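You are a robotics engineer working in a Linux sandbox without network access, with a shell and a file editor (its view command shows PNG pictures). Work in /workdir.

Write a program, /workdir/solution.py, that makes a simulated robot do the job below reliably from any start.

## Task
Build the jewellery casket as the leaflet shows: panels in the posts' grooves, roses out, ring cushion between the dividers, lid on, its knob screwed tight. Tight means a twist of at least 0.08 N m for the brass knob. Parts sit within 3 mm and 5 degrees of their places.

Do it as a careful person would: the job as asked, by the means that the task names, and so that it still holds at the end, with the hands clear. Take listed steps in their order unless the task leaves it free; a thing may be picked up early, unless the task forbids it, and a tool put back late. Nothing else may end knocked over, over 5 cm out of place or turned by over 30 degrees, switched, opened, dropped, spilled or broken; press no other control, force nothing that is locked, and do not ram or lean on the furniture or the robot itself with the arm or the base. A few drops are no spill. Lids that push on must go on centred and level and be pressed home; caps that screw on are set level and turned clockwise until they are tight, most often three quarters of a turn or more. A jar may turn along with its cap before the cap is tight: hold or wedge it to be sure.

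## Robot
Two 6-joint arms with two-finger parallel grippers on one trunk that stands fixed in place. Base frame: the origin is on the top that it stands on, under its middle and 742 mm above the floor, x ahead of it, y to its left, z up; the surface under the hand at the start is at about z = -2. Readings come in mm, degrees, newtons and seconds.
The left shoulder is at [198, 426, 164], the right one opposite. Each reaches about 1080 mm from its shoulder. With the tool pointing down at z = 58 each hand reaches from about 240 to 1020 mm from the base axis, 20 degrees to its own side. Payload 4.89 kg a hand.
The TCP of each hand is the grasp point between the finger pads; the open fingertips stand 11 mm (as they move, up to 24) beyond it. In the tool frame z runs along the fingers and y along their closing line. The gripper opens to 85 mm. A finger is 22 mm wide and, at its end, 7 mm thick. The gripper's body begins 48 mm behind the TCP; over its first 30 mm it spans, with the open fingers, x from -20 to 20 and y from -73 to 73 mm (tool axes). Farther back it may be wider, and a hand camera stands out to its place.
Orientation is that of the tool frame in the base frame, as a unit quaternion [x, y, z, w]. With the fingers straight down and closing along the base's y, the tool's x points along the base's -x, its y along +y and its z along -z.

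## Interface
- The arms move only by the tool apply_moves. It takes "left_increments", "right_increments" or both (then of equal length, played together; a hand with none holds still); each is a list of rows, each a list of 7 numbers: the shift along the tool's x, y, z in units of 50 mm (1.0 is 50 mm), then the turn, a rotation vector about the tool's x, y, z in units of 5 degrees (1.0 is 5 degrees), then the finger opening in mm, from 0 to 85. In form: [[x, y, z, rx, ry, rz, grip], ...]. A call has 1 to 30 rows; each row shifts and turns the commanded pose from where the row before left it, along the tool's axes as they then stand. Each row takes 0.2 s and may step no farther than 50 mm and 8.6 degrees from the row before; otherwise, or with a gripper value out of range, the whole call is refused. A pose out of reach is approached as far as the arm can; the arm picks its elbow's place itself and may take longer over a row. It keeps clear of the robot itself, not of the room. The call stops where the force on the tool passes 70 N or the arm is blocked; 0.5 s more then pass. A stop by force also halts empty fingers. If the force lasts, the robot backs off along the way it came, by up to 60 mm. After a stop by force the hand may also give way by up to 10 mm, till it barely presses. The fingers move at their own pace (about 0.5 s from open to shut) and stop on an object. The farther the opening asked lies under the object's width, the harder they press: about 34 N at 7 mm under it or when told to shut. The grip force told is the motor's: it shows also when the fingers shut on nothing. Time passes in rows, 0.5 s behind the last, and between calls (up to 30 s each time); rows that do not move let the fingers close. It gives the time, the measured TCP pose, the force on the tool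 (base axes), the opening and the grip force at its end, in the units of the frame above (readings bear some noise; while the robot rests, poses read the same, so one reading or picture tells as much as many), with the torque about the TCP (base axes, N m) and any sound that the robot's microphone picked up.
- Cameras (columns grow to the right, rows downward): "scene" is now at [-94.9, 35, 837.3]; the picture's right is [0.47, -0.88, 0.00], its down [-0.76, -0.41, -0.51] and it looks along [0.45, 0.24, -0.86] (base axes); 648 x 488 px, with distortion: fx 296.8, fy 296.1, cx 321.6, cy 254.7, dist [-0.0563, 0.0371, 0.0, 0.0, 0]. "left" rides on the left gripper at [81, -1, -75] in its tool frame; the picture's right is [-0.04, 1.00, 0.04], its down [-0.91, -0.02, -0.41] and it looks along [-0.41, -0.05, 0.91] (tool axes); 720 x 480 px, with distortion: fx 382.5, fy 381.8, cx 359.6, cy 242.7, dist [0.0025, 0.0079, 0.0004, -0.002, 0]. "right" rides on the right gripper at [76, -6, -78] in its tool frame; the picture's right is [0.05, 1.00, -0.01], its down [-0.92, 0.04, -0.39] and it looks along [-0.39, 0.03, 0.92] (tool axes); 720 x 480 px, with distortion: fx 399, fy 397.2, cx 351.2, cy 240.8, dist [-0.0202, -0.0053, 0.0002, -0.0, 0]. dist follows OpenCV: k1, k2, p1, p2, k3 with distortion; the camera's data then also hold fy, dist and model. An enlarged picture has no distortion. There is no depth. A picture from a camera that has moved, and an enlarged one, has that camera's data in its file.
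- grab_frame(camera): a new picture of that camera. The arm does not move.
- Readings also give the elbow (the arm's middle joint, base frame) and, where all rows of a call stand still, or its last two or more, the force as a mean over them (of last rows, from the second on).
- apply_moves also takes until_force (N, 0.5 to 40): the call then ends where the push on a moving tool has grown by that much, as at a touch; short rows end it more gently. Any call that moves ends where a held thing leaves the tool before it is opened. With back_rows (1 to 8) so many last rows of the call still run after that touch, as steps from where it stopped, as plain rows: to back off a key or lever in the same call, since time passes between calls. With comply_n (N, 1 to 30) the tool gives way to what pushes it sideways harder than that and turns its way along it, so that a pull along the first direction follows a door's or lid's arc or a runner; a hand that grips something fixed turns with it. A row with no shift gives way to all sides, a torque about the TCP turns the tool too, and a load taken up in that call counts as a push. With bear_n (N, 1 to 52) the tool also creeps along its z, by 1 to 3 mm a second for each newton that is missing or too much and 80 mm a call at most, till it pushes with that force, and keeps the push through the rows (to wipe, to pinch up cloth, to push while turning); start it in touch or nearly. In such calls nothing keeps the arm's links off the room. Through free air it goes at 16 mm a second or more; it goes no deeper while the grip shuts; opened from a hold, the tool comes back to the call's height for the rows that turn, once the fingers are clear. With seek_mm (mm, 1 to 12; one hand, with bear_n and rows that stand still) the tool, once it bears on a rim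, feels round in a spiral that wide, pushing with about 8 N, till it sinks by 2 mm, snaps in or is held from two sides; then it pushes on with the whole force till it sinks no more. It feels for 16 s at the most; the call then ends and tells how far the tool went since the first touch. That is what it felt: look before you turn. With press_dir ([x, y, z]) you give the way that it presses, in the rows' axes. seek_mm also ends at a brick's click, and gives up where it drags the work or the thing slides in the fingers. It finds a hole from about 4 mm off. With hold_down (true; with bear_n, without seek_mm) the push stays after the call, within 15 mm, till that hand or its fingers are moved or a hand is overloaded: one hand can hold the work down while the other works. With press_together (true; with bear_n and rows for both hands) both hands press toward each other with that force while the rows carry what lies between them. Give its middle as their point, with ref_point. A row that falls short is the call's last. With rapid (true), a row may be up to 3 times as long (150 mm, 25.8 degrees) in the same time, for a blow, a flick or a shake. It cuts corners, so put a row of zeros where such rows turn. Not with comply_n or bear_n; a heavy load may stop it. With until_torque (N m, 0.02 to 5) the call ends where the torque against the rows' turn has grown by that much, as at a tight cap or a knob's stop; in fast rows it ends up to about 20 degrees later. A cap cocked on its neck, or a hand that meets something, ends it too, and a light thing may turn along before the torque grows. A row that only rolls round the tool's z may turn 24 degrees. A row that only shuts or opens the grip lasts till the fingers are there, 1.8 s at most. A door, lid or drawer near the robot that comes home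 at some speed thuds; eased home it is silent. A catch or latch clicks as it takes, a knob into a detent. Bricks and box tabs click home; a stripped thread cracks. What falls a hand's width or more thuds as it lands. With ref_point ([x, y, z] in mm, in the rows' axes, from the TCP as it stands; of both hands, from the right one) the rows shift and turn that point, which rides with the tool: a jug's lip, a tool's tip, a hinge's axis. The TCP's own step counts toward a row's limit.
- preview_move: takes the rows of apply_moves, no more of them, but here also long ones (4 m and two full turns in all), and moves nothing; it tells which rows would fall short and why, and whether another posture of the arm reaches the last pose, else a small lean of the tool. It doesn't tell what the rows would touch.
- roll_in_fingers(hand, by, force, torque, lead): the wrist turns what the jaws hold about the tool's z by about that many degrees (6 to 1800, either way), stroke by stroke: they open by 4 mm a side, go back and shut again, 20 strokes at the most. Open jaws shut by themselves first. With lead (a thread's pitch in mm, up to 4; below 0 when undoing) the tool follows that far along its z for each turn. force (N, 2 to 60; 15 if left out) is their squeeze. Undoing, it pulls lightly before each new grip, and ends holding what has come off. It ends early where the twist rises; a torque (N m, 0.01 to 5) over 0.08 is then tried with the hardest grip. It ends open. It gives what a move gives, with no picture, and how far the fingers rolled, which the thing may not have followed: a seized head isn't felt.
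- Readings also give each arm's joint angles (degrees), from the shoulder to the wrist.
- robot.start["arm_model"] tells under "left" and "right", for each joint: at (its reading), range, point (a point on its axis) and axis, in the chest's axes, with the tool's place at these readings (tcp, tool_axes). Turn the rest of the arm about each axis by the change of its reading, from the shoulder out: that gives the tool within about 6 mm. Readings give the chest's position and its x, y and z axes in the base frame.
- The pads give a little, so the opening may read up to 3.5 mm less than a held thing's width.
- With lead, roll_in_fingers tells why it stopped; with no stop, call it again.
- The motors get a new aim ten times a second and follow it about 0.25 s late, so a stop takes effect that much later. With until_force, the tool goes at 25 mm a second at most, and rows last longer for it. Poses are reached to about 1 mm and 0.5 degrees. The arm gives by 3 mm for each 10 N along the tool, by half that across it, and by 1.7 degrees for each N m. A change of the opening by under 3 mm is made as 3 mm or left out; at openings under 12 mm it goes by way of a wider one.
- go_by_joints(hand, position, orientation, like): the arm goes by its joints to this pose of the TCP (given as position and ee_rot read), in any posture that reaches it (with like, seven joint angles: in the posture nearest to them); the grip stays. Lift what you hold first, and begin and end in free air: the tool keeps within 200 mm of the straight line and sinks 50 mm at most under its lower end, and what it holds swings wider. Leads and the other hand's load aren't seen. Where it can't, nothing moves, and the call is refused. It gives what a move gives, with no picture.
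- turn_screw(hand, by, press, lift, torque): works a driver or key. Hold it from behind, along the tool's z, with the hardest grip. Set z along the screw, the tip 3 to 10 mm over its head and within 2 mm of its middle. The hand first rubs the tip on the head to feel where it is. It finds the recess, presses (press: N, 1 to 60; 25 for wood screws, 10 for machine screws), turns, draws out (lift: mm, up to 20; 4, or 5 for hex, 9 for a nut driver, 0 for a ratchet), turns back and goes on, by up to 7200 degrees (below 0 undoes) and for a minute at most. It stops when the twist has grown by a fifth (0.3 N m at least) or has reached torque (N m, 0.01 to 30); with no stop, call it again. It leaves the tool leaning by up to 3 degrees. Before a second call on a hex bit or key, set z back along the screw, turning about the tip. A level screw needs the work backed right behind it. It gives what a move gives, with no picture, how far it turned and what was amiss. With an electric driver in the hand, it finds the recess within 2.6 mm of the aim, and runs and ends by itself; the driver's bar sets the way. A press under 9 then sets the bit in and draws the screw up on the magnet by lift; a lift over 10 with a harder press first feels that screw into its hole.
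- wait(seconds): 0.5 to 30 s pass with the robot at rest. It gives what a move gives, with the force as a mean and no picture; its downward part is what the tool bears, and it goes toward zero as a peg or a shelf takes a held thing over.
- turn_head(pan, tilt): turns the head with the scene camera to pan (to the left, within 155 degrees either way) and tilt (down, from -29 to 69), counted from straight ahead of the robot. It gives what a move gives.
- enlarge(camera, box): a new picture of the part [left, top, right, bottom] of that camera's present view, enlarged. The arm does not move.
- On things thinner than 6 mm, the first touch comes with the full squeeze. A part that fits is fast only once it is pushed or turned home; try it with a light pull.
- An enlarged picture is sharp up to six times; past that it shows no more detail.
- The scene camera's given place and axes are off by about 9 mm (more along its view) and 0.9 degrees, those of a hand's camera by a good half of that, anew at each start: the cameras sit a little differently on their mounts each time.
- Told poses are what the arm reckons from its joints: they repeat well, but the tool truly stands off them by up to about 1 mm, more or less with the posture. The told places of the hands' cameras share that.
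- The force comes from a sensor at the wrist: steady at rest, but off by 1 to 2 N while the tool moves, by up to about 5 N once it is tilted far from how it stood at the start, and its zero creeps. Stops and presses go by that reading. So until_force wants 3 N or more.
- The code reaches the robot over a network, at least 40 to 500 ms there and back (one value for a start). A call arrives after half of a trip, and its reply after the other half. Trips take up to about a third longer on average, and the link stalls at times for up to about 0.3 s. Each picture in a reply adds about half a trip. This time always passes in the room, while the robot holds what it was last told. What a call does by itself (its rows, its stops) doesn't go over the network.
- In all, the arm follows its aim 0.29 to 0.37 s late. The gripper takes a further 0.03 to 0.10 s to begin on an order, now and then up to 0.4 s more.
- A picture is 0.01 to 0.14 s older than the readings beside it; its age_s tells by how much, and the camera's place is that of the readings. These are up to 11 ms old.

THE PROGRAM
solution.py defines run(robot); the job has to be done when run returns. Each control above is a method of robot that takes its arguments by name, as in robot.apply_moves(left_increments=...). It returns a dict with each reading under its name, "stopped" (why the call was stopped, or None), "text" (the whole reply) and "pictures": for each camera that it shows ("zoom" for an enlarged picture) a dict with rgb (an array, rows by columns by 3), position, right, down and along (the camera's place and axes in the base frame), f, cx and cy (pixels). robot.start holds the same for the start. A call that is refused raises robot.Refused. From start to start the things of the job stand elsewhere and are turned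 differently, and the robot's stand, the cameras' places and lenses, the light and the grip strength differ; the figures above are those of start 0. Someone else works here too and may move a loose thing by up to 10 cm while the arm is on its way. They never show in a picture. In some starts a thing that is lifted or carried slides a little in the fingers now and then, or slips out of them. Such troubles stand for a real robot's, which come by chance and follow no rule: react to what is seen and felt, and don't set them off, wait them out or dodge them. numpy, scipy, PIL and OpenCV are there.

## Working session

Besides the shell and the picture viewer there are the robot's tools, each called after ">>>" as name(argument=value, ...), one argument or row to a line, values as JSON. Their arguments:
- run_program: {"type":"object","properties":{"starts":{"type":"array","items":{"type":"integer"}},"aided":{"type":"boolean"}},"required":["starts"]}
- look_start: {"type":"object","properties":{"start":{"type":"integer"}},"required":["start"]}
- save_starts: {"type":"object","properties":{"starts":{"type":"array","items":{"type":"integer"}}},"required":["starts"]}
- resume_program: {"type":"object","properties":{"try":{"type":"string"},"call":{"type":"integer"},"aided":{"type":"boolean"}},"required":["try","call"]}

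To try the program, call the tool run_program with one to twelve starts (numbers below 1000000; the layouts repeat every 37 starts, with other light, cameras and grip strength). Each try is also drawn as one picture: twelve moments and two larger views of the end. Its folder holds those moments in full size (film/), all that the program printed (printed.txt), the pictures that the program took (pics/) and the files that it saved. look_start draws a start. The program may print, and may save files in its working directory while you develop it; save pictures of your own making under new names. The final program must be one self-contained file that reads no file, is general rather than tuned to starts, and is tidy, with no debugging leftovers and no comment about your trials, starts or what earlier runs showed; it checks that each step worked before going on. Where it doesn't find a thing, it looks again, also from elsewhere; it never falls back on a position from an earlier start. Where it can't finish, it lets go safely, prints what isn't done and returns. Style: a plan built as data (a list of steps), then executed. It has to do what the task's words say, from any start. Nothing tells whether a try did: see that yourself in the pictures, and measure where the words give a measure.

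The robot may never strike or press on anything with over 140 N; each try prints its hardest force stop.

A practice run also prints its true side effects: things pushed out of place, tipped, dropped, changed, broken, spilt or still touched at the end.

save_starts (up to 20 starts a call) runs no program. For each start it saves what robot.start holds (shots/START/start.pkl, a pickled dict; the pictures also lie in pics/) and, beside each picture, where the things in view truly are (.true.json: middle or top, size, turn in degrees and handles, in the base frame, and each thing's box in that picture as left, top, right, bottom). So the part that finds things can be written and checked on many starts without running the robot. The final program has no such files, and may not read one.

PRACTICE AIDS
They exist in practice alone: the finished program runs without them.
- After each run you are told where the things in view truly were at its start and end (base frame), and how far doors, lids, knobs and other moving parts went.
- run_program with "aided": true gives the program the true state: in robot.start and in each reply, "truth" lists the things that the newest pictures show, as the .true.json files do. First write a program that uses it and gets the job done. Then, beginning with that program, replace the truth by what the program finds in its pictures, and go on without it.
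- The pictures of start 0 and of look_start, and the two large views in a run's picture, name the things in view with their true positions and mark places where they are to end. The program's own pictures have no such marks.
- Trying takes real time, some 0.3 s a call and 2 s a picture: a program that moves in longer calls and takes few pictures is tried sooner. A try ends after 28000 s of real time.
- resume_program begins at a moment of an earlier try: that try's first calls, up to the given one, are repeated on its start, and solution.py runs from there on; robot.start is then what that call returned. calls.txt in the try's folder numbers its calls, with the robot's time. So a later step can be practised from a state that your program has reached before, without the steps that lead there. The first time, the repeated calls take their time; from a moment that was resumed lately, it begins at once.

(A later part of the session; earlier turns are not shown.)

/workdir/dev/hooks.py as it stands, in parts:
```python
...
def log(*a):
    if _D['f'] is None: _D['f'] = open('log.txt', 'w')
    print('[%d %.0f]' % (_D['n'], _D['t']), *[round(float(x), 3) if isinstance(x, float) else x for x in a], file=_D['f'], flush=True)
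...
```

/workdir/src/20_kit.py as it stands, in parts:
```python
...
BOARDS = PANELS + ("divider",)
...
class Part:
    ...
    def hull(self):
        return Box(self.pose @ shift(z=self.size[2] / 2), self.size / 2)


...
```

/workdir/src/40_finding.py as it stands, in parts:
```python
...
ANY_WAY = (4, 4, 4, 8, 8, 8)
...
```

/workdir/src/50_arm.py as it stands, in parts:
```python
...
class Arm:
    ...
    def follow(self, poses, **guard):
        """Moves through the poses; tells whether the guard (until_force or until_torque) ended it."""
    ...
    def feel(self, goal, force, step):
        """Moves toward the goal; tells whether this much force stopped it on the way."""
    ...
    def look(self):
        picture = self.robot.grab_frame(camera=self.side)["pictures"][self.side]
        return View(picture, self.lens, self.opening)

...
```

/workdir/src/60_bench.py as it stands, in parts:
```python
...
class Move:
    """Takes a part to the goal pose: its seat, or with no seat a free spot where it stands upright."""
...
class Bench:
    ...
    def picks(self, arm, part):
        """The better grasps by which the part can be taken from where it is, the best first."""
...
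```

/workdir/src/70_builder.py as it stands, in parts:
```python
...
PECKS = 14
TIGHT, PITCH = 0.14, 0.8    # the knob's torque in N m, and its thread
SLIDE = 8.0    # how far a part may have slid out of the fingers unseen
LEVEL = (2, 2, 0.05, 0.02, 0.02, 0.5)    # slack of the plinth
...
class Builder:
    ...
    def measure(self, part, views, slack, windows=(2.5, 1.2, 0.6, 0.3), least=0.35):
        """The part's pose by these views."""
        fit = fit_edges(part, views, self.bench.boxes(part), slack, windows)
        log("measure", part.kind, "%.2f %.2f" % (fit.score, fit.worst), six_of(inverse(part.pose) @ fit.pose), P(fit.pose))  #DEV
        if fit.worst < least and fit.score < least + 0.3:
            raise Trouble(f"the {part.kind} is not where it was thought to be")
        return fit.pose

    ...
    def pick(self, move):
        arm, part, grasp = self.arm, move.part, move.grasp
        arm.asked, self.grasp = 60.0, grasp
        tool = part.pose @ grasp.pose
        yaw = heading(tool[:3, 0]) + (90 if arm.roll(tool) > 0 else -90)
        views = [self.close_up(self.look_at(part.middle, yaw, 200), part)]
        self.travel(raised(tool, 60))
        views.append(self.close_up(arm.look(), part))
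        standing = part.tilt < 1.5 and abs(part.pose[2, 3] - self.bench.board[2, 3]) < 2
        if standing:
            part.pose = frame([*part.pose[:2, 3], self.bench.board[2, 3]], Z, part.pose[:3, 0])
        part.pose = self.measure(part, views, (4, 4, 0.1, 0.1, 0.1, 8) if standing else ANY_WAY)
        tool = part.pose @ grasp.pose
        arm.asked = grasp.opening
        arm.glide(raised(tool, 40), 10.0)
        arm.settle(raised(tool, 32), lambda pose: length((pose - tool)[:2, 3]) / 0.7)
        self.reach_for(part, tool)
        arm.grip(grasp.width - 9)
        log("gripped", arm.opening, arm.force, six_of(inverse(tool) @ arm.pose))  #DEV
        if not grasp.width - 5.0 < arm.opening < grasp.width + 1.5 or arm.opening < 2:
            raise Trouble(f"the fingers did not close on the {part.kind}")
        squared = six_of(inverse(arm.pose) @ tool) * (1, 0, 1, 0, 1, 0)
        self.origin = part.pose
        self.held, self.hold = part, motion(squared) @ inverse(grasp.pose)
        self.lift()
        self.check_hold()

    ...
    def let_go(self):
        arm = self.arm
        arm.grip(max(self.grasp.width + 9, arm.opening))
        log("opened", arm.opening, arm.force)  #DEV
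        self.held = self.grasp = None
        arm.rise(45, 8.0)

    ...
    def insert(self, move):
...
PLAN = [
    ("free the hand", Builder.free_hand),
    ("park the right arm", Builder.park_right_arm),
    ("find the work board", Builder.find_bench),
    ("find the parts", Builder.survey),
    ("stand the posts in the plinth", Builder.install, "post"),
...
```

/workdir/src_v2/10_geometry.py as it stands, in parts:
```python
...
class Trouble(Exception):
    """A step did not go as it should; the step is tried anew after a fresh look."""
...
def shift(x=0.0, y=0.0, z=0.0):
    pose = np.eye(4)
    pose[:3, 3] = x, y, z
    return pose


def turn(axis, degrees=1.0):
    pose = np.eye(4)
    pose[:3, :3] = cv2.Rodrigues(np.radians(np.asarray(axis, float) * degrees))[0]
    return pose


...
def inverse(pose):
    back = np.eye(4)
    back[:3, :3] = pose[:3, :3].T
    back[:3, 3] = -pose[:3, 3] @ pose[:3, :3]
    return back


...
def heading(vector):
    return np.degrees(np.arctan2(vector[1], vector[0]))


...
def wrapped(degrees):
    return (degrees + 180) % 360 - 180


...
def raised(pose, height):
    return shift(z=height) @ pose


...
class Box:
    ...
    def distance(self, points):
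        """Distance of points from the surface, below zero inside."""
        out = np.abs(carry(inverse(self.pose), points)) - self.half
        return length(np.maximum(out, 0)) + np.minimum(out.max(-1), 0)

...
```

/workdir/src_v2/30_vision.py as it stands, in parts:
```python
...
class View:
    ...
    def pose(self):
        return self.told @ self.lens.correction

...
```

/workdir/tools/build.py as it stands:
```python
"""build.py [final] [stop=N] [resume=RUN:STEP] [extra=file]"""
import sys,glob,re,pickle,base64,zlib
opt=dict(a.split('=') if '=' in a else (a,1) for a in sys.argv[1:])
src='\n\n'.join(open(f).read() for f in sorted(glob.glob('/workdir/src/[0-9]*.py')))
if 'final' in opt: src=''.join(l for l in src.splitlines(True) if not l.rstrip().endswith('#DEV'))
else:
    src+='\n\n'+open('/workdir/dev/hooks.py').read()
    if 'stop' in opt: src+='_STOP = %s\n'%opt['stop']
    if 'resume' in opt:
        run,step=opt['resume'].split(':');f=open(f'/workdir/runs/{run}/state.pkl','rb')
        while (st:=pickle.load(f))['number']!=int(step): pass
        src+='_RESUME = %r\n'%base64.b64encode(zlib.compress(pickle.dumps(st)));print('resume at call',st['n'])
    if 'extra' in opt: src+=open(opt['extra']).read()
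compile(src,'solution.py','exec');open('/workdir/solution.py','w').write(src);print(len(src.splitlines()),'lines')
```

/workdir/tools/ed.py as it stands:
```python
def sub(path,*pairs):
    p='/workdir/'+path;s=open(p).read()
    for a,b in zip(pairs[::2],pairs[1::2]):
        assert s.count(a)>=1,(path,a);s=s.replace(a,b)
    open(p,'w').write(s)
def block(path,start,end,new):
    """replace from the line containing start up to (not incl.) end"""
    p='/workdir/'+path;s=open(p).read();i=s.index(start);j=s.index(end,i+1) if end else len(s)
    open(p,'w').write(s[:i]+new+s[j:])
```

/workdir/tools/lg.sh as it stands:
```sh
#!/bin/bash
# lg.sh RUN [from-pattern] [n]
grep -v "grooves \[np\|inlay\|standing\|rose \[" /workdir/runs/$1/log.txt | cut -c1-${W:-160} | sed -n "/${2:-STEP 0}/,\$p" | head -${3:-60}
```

View /workdir/view/a.png

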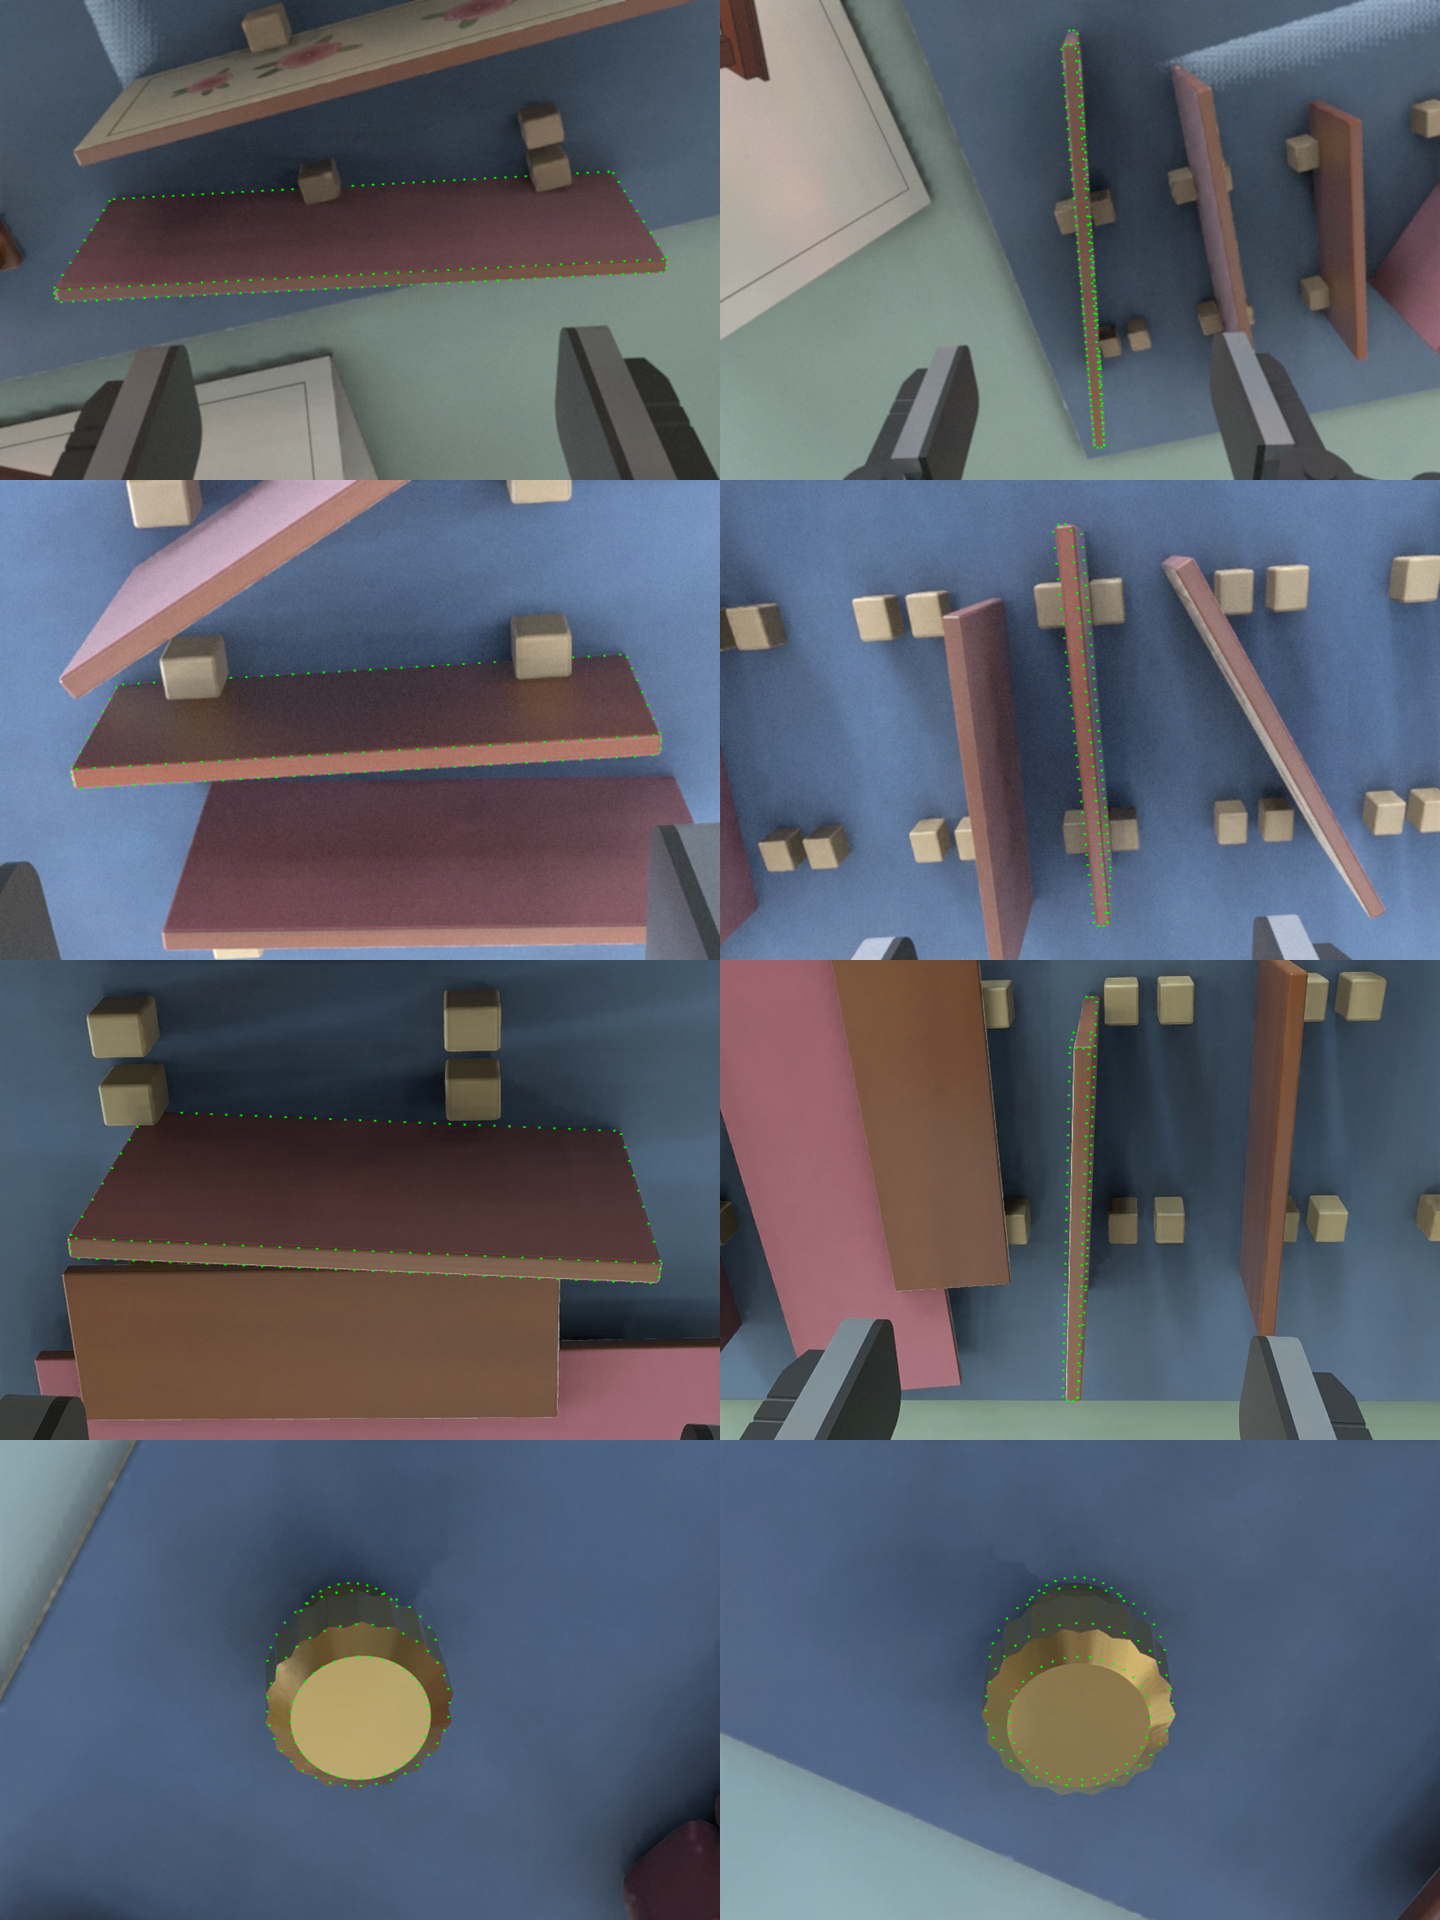

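```bash
cd /workdir && python - <<'E'
import sys;sys.path.insert(0,'tools')
from ed import *
sub('src/70_builder.py','''TIGHT, PITCH = 0.14, 0.8    # the knob's torque in N m, and its thread
''','''TIGHT, PITCH, STROKE = 0.14, 0.8, 260    # the knob's torque in N m, its thread, and one spell of turning
''','''        part.pose = self.measure(part, views, (4, 4, 0.1, 0.1, 0.1, 8) if standing else ANY_WAY)
''','''        slack = (4, 4, 0.1, 0.1, 0.1, 8) if standing else ANY_WAY
        part.pose = self.measure(part, views, slack, least=0.1)
        part.pose = self.measure(part, views[1:], np.minimum(slack, 0.4), (0.8, 0.4, 0.3))
''')
E
cat > dev/x_wedge.py <<'E'

def _wedge(b):
    arm, bench = b.arm, b.bench
    def askew(part): return wrapped(4 * (heading(bench.board[:3, 0]) - heading(part.pose[:3, 0]))) / 4
    parts = [p for p in bench.loose if p.kind in BOARDS and (p.hull().distance(bench.holds) < 0.5).any()]
    log('askew', [(p.kind, round(askew(p), 1)) for p in parts])
    part = max(parts, key=lambda p: abs(askew(p)))
    def lift():
        z0 = arm.pose[2, 3]; f0 = arm.force.copy()
        for n in range(1, 9):
            arm.follow([raised(arm.aim, 0.8)] * 3)
            log('pull', n, arm.pose[2, 3] - z0, arm.force - f0, arm.moment @ arm.pose[:3, :3])
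            if n % 2 == 0: arm.look()
        for axis, deg in ((X, 2), (Y, 3), (Z, 1), (X, 4), (Y, 6)):
            a = arm.aim; pv = a @ shift(z=40)
            for k in range(2):
                arm.follow([pv @ turn(axis, d * deg) @ shift(z=-40) for d in (1, 1, 0, -1, -1, 0) * 3] + [a] * 2)
                log('wiggle', axis, deg, arm.pose[2, 3] - z0, arm.force - f0, arm.moment @ arm.pose[:3, :3])
        arm.look()
        raise _Stop
    b.lift = lift
    b.pick(Move(part, bench.picks(arm, part)[0], None, None, 0))
PLAN[4:] = [('w', _wedge)]
E
python tools/build.py extra=dev/x_wedge.py
```

```text
1881 lines
```

>>> run_program(
  starts=[10,17,15],
)

```text
start 10: the program ran to its end; ended at 233 s after 137 calls; force stops 0; side effects: casket short is still touched; picture: runs/016_start10/film.png
truly, at the start (base frame, mm): corner post middle [393.0, 389.0, 36.0], turned 40.0 degrees; corner post middle [355.0, 356.0, 36.0], turned 31.0 degrees; corner post middle [316.0, 324.0, 36.0], turned 33.0 degrees; corner post middle [253.0, 278.0, 35.0], turned 175.0 degrees; long rose panel middle [616.0, 354.0, 29.0], turned 40.0 degrees; long rose panel middle [653.0, 307.0, 29.0], turned 39.0 degrees; short rose panel middle [529.0, 457.0, 29.0], turned -113.0 degrees; short rose panel middle [499.0, 501.0, 29.0], turned -128.0 degrees; divider middle [587.0, 389.0, 21.0], turned -173.0 degrees; divider middle [558.0, 423.0, 21.0], turned 40.0 degrees; ring cushion middle [192.0, 171.0, 19.0], turned 43.0 degrees; casket lid middle [281.0, 64.0, 25.0], turned 35.0 degrees; brass knob middle [108.0, 157.0, 17.0], turned 98.0 degrees; casket leaflet middle [565.0, 50.0, 128.0], turned -140.0 degrees; casket plinth middle [426.0, 232.0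, 16.0], turned -140.0 degrees; blue work board middle [401.0, 262.0, 7.0], turned -140.0 degrees
truly, at the end (base frame, mm): corner post middle [393.0, 389.0, 36.0], turned 40.0 degrees; corner post middle [354.0, 356.0, 36.0], turned 31.0 degrees; corner post middle [316.0, 324.0, 36.0], turned 33.0 degrees; corner post middle [252.0, 278.0, 35.0], turned 175.0 degrees; long rose panel middle [615.0, 355.0, 29.0], turned 40.0 degrees; long rose panel middle [653.0, 308.0, 29.0], turned 39.0 degrees; short rose panel middle [529.0, 458.0, 29.0], turned -113.0 degrees; short rose panel middle [499.0, 501.0, 34.0], turned -128.0 degrees; divider middle [587.0, 389.0, 21.0], turned -173.0 degrees; divider middle [558.0, 423.0, 21.0], turned 40.0 degrees; ring cushion middle [192.0, 171.0, 19.0], turned 43.0 degrees; casket lid middle [281.0, 64.0, 25.0], turned 35.0 degrees; brass knob middle [108.0, 157.0, 17.0], turned 98.0 degrees; blue work board middle [401.0, 262.0, 7.0], turned -140.0 degrees; casket plinth middle [426.0, 232.0, 16.0], turned -140.0 degrees; casket leaflet middle [565.0, 50.0, 128.0], turned -140.0 degrees

start 17: the program ran to its end; ended at 197 s after 136 calls; force stops 0; side effects: casket long is still touched; picture: runs/016_start17/film.png
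truly, at the start (base frame, mm): corner post middle [441.0, 457.0, 30.0], turned -133.0 degrees; corner post middle [406.0, 421.0, 30.0], turned -133.0 degrees; corner post middle [372.0, 385.0, 30.0], turned 134.0 degrees; corner post middle [310.0, 330.0, 29.0], turned 92.0 degrees; long rose panel middle [663.0, 448.0, 23.0], turned -133.0 degrees; long rose panel middle [682.0, 401.0, 23.0], turned 34.0 degrees; short rose panel middle [599.0, 510.0, 23.0], turned -168.0 degrees; short rose panel middle [567.0, 540.0, 23.0], turned -133.0 degrees; divider middle [631.0, 479.0, 16.0], turned 46.0 degrees; divider middle [512.0, 583.0, 16.0], turned 41.0 degrees; ring cushion middle [274.0, 246.0, 14.0], turned -27.0 degrees; casket lid middle [368.0, 137.0, 18.0], turned -54.0 degrees; brass knob middle [206.0, 183.0, 12.0], turned 152.0 degrees; casket leaflet middle [630.0, 124.0, 123.0], turned -133.0 degrees; casket plinth middle [490.0, 307.0, 11.0], turned -133.0 degrees; blue work board middle [462.0, 333.0, 1.0], turned -133.0 degrees
truly, at the end (base frame, mm): corner post middle [371.0, 385.0, 30.0], turned 134.0 degrees; corner post middle [310.0, 331.0, 29.0], turned 92.0 degrees; long rose panel middle [663.0, 449.0, 23.0], turned -133.0 degrees; long rose panel middle [682.0, 401.0, 29.0], turned 34.0 degrees; short rose panel middle [599.0, 510.0, 23.0], turned -168.0 degrees; divider middle [631.0, 479.0, 16.0], turned 46.0 degrees; ring cushion middle [274.0, 246.0, 14.0], turned -27.0 degrees; casket lid middle [368.0, 137.0, 18.0], turned -54.0 degrees; brass knob middle [206.0, 183.0, 12.0], turned 152.0 degrees; casket plinth middle [490.0, 307.0, 11.0], turned -133.0 degrees; blue work board middle [462.0, 333.0, 1.0], turned -133.0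 degrees; casket leaflet middle [630.0, 124.0, 123.0], turned -133.0 degrees

start 15: the program ran to its end; ended at 204 s after 138 calls; force stops 0; side effects: casket divider is still touched; picture: runs/016_start15/film.png
truly, at the start (base frame, mm): corner post middle [405.0, 394.0, 37.0], turned 131.0 degrees; corner post middle [356.0, 383.0, 36.0], turned 145.0 degrees; corner post middle [305.0, 314.0, 36.0], turned -144.0 degrees; corner post middle [298.0, 252.0, 36.0], turned -89.0 degrees; long rose panel middle [611.0, 389.0, 30.0], turned 42.0 degrees; long rose panel middle [660.0, 336.0, 30.0], turned 42.0 degrees; short rose panel middle [508.0, 502.0, 30.0], turned -138.0 degrees; short rose panel middle [571.0, 443.0, 30.0], turned -108.0 degrees; divider middle [599.0, 402.0, 23.0], turned -138.0 degrees; divider middle [523.0, 467.0, 23.0], turned 30.0 degrees; ring cushion middle [218.0, 206.0, 21.0], turned 146.0 degrees; casket lid middle [292.0, 66.0, 27.0], turned 43.0 degrees; brass knob middle [154.0, 133.0, 19.0], turned 145.0 degrees; casket leaflet middle [606.0, 74.0, 130.0], turned -137.0 degrees; casket plinth middle [444.0, 238.0, 18.0], turned -138.0 degrees; blue work board middle [418.0, 267.0, 8.0], turned -138.0 degrees
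truly, at the end (base frame, mm): corner post middle [405.0, 394.0, 37.0], turned 131.0 degrees; corner post middle [356.0, 384.0, 36.0], turned 145.0 degrees; corner post middle [305.0, 315.0, 36.0], turned -144.0 degrees; corner post middle [298.0, 252.0, 36.0], turned -89.0 degrees; long rose panel middle [611.0, 390.0, 30.0], turned 42.0 degrees; long rose panel middle [660.0, 336.0, 30.0], turned 42.0 degrees; short rose panel middle [508.0, 502.0, 30.0], turned -138.0 degrees; short rose panel middle [571.0, 444.0, 30.0], turned -108.0 degrees; divider middle [599.0, 402.0, 23.0], turned -138.0 degrees; divider middle [522.0, 467.0, 34.0], turned 30.0 degrees; ring cushion middle [218.0, 206.0, 21.0], turned 146.0 degrees; casket lid middle [292.0, 66.0, 27.0], turned 43.0 degrees; brass knob middle [154.0, 133.0, 19.0], turned 145.0 degrees; blue work board middle [418.0, 267.0, 8.0], turned -138.0 degrees; casket plinth middle [444.0, 238.0, 18.0], turned -138.0 degrees; casket leaflet middle [606.0, 74.0, 130.0], turned -137.0 degrees
```

```bash
cd /workdir && for s in 10 17 15; do tools/lg.sh 016_start$s askew 30; done
```

```text
[100 136] askew [('long panel', np.float64(-0.0)), ('short panel', np.float64(-12.5)), ('divider', np.float64(-0.0))]
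[110 156] measure short panel 0.73 0.52 [ 0.12 -0.12  0.22 -0.13  0.05 -0.32] (500.2 501.5 4.5 yaw 52.2 tilt 0.1)
[110 156] measure short panel 0.93 0.93 [0.09 0.59 0.02 0.2  0.01 0.21] (499.8 501.9 4.5 yaw 52.4 tilt 0.1)
[112 161] settle 1 0.79 [-0.08  0.55  0.15 -0.04 -0.11  0.19]
[113 164] feel 32.4 of 31.9 False 4.0 [0.3 0.2 0.5] [-0.02  0.04 -0.02] [-0.06  0.41 -0.11  0.19]
[114 166] gripped 4.0 [ 2.1 -1.2  1. ] [-0.09  0.05  0.35  0.07 -0.06 -0.22]
[115 169] pull 1 0.1 [-1.7  1.  -0.4] [ 0.03 -0.01  0.04]
[116 170] pull 2 0.3 [-1.5  1.3 -3.3] [ 0.01 -0.04  0.04]
[118 172] pull 3 0.7 [-1.6  1.2 -3.5] [-0.02 -0.06  0.03]
[119 174] pull 4 1.2 [-1.8  1.1 -6.3] [ 0.02 -0.14  0.04]
[121 176] pull 5 1.9 [-1.6  1.2 -6.5] [-0.   -0.12  0.04]
[122 178] pull 6 2.4 [-1.8  1.3 -9. ] [ 0.02 -0.13  0.04]
[124 180] pull 7 3.1 [-1.4  1.2 -9.7] [-0.01 -0.14  0.03]
[125 182] pull 8 4.3 [ -2.    1.3 -10.7] [ 0.03 -0.17  0.04]
[127 187] wiggle [1. 0. 0.] 2 5.6 [-1.   0.8 -7.1] [ 0.   -0.09 -0.01]
[128 192] wiggle [1. 0. 0.] 2 6.3 [-1.   0.3 -3.9] [-0.02 -0.07 -0.01]
[129 197] wiggle [0. 1. 0.] 3 7.5 [-0.8  2.5 -1.9] [-0.01 -0.12  0.01]
[130 202] wiggle [0. 1. 0.] 3 6.8 [ 1.   3.8 -3. ] [-0.03 -0.18  0.  ]
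[131 208] wiggle [0. 0. 1.] 1 6.6 [-2.5  1.3  1.6] [ 0.03  0.07 -0.05]
[132 213] wiggle [0. 0. 1.] 1 6.3 [-1.9  1.6 -0.6] [ 0.05  0.08 -0.02]
[133 218] wiggle [1. 0. 0.] 4 6.1 [-1.2  2.1 -0.7] [-0.04  0.   -0.  ]
[134 223] wiggle [1. 0. 0.] 4 6.1 [-2.2  1.7 -0.7] [0.02 0.03 0.  ]
[135 228] wiggle [0. 1. 0.] 6 5.9 [-0.5  1.1 -2.1] [ 0.06 -0.15 -0.01]
[136 233] wiggle [0. 1. 0.] 6 6.2 [-1.2  2.  -1.3] [-0.03 -0.13  0.  ]
[100 109] askew [('long panel', np.float64(12.3)), ('short panel', np.float64(0.0))]
[109 130] measure long panel 0.68 0.49 [ 0.14  0.61 -0.07  0.12  0.05  0.22] (681.9 400.6 -0.8 yaw -145.6 tilt 0.1)
[109 130] measure long panel 0.62 0.62 [-0.03 -0.55 -0.01 -0.07 -0.   -0.26] (681.6 401.1 -0.8 yaw -145.9 tilt 0.1)
[111 134] settle 1 0.63 [ 0.36 -0.25 -0.2  -0.05  0.05  0.16]
[112 137] feel 32.6 of 32.2 False 4.0 [0.3 0.  0.5] [-0.02  0.03 -0.02] [ 0.47 -0.06  0.05  0.16]
[113 138] gripped 4.1 [ 1.4 -1.7  0.7] [ 0.48 -0.42  0.2   0.06  0.08  0.05]
[114 140] pull 1 0.0 [-0.1 -0.5 -0.1] [-0.01 -0.02 -0.1 ]
[115 141] pull 2 0.1 [-0.7  1.3 -3.1] [-0.04 -0.01 -0.05]
[117 143] pull 3 0.3 [-0.8  1.5 -5.5] [-0.04  0.01 -0.05]
[118 144] pull 4 0.6 [-0.7  1.6 -8.5] [-0.04  0.02 -0.05]
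[120 146] pull 5 1.0 [-1.   1.6 -7.5] [-0.03  0.05 -0.06]
[121 147] pull 6 1.4 [-0.8  1.6 -8.2] [-0.05  0.06 -0.06]
[123 148] pull 7 1.9 [ -0.6   1.4 -10.9] [-0.06  0.01 -0.06]
[124 150] pull 8 2.7 [ -0.6   1.4 -11. ] [-0.05  0.04 -0.06]
[126 154] wiggle [1. 0. 0.] 2 4.1 [-1.   2.  -9.2] [-0.07  0.04 -0.  ]
[127 159] wiggle [1. 0. 0.] 2 5.1 [-0.7  1.4 -6. ] [ 0.01  0.02 -0.01]
[128 164] wiggle [0. 1. 0.] 3 6.4 [-1.5  2.5 -1.1] [-0.1  -0.07 -0.02]
[129 169] wiggle [0. 1. 0.] 3 6.5 [-1.5  2.3 -1.4] [ 0.06 -0.1  -0.02]
[130 174] wiggle [0. 0. 1.] 1 6.2 [-0.7  2.  -1.3] [-0.01  0.12 -0.05]
[131 178] wiggle [0. 0. 1.] 1 6.1 [-0.6  1.8 -1.2] [-0.06  0.08 -0.05]
[132 183] wiggle [1. 0. 0.] 4 6.0 [-1.8  1.9 -0.8] [-0.   -0.01 -0.  ]
[133 188] wiggle [1. 0. 0.] 4 6.0 [-0.5  1.2 -1. ] [-0.03  0.01  0.02]
[134 192] wiggle [0. 1. 0.] 6 5.7 [-1.4  1.4 -0.4] [-0.09 -0.08 -0.04]
[135 197] wiggle [0. 1. 0.] 6 5.9 [-1.3  2.5 -0.9] [-0.09 -0.08 -0.03]
[100 116] askew [('long panel', np.float64(-0.0)), ('short panel', np.float64(-0.0)), ('divider', np.float64(12.6)), ('divider', np.float64(-0.0))]
[111 133] measure divider 0.77 0.57 [-0.25 -0.37  0.27 -0.02 -0.02  0.06] (522.7 467.4 5.5 yaw 29.8 tilt 0.0)
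[111 133] measure divider 0.85 0.85 [-0.09  0.42  0.01  0.05 -0.01 -0.07] (522.4 467.7 5.5 yaw 29.8 tilt 0.0)
[113 137] settle 1 0.79 [-0.19 -0.52  0.09  0.01 -0.33  0.22]
[114 140] feel 32.3 of 31.9 False 4.0 [-0.2 -0.3  0.3] [-0.02 -0.06 -0.  ] [-0.63 -0.54  0.28 -0.25]
[115 142] gripped 3.9 [-1.5 -0.5  0.7] [-0.32 -0.48  0.29  0.08  0.28 -0.25]
[116 144] pull 1 0.2 [ 0.1  0.  -0.4] [-0.01 -0.02  0.09]
[117 146] pull 2 0.4 [ 1.1  0.2 -3.2] [-0.05  0.04  0.1 ]
[119 147] pull 3 1.1 [-1.3 -1.2 -2. ] [-0.02  0.12  0.12]
[120 149] pull 4 1.8 [-1.1 -1.4 -4.4] [0.   0.19 0.15]
[122 150] pull 5 2.3 [-1.6 -1.7 -5.2] [-0.01  0.14  0.13]
[123 152] pull 6 3.1 [ 0.9  0.1 -7.6] [-0.02  0.08  0.14]
[125 154] pull 7 4.3 [-1.2 -1.3 -6.8] [-0.02  0.17  0.14]
[126 155] pull 8 4.8 [-1.4 -1.4 -5.6] [-0.03  0.15  0.14]
[128 160] wiggle [1. 0. 0.] 2 6.7 [-2.1 -1.2 -2.9] [-0.04  0.08  0.19]
[129 165] wiggle [1. 0. 0.] 2 7.5 [ 0.1 -2.3 -2.3] [-0.04  0.08  0.19]
[130 170] wiggle [0. 1. 0.] 3 7.5 [-2.5 -2.7  5. ] [-0.11 -0.06  0.11]
[131 175] wiggle [0. 1. 0.] 3 5.4 [ 0.1 -0.6  0.8] [-0.03 -0.13  0.07]
[132 180] wiggle [0. 0. 1.] 1 5.3 [ 0.2 -0.1 -0.3] [0.03 0.01 0.08]
[133 185] wiggle [0. 0. 1.] 1 5.3 [-1.4 -1.3  0.3] [-0.01  0.04  0.16]
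[134 190] wiggle [1. 0. 0.] 4 5.2 [-1.9 -2.2  0.7] [-0.08 -0.04  0.15]
[135 194] wiggle [1. 0. 0.] 4 5.1 [-1.3 -2.9  0. ] [-0.07 -0.03  0.15]
[136 199] wiggle [0. 1. 0.] 6 7.3 [-1.6 -0.7  4.8] [-0.09 -0.04  0.14]
[137 204] wiggle [0. 1. 0.] 6 7.9 [ 0.6 -0.5  5.9] [-0.09 -0.28  0.01]
```

```bash
cd /workdir && python - <<'E'
import sys;sys.path.insert(0,'tools')
from ed import *
block('src/70_builder.py','    def lift(self):','    def check_hold','''    def lift(self):
        """Draws the held part up; if it is wedged in its holder, it is rocked free under a light pull."""
        arm, kind = self.arm, self.held.kind
        clear = raised(arm.pose, 16)
        if not arm.feel(clear, 5.0, 1.5):
            return
        rocking = [self.hold @ turn((1.5, 2.0, 0), side) @ inverse(self.hold) for side in (1, 1, 0, -1, -1, 0)]
        for _ in range(14):
            pull = raised(clear, (arm.pose - clear)[2, 3] + 2.8)
            arm.follow([pull @ rock for rock in 2 * rocking] + [pull] * 2)
            log("rocked", (arm.pose - clear)[2, 3], arm.force)  #DEV
            if (arm.pose - clear)[2, 3] > -2:
                raise Trouble(f"the {kind} was wedged and has to be gripped anew")
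        self.let_go()
        raise Trouble(f"the {kind} is stuck")

''')
E
cat runs/015_start*/log.txt | grep recheck | awk '{for(i=1;i<=NF;i++) if($i=="True"||$i=="False") print $4,$(i+1)}' | sort | awk '{a[$1]=a[$1]" "$2} END{for(k in a) print k, a[k]}'; python tools/build.py
```

```text
divider  0.20 0.22 0.26 0.28 0.32 0.34 0.47 0.58 0.59 0.59 0.70 0.70 0.71 0.71 0.71 0.72 0.72 0.72 0.74 0.75 0.77 0.77 0.78 0.80 0.80 0.80 0.81 0.82
lid  0.86 0.86 0.88 0.89 0.89 0.89 0.90 0.90 0.90 0.90 0.91 0.91 0.91 0.92 0.92 0.92 0.93 0.93 0.93
short  0.09 0.15 0.19 0.24 0.24 0.32 0.63 0.64 0.70 0.70 0.71 0.73 0.73 0.73 0.75 0.76 0.76 0.77 0.78 0.79 0.79 0.80 0.80 0.80 0.80 0.80 0.80 0.81 0.81 0.83 0.84 0.85 0.86 0.86 0.87 0.87
long  0.07 0.15 0.17 0.17 0.23 0.25 0.65 0.67 0.68 0.69 0.70 0.70 0.70 0.71 0.71 0.74 0.74 0.74 0.76 0.78 0.78 0.79 0.81 0.82 0.82 0.82 0.82 0.83
knob  0.00 0.07 0.10 0.12 0.72 0.74 0.75 0.76 0.76
post  0.11 0.15 0.18 0.20 0.21 0.24 0.25 0.65 0.66 0.66 0.66 0.66 0.67 0.67 0.68 0.68 0.68 0.68 0.68 0.69 0.69 0.69 0.69 0.70 0.70 0.70 0.70 0.70 0.70 0.70 0.72 0.72 0.73 0.74 0.74 0.74 0.75 0.75 0.75 0.75 0.75 0.75 0.75 0.76 0.76 0.76 0.76 0.76 0.76 0.76 0.77 0.77 0.77 0.77 0.77 0.78 0.78 0.78 0.78 0.78 0.79 0.79 0.81
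cushion  0.65 0.65 0.66 0.66 0.66 0.67 0.70 0.71 0.71 0.71 0.71 0.71 0.72 0.72 0.73 0.74 0.74 0.77 0.77
1860 lines
```

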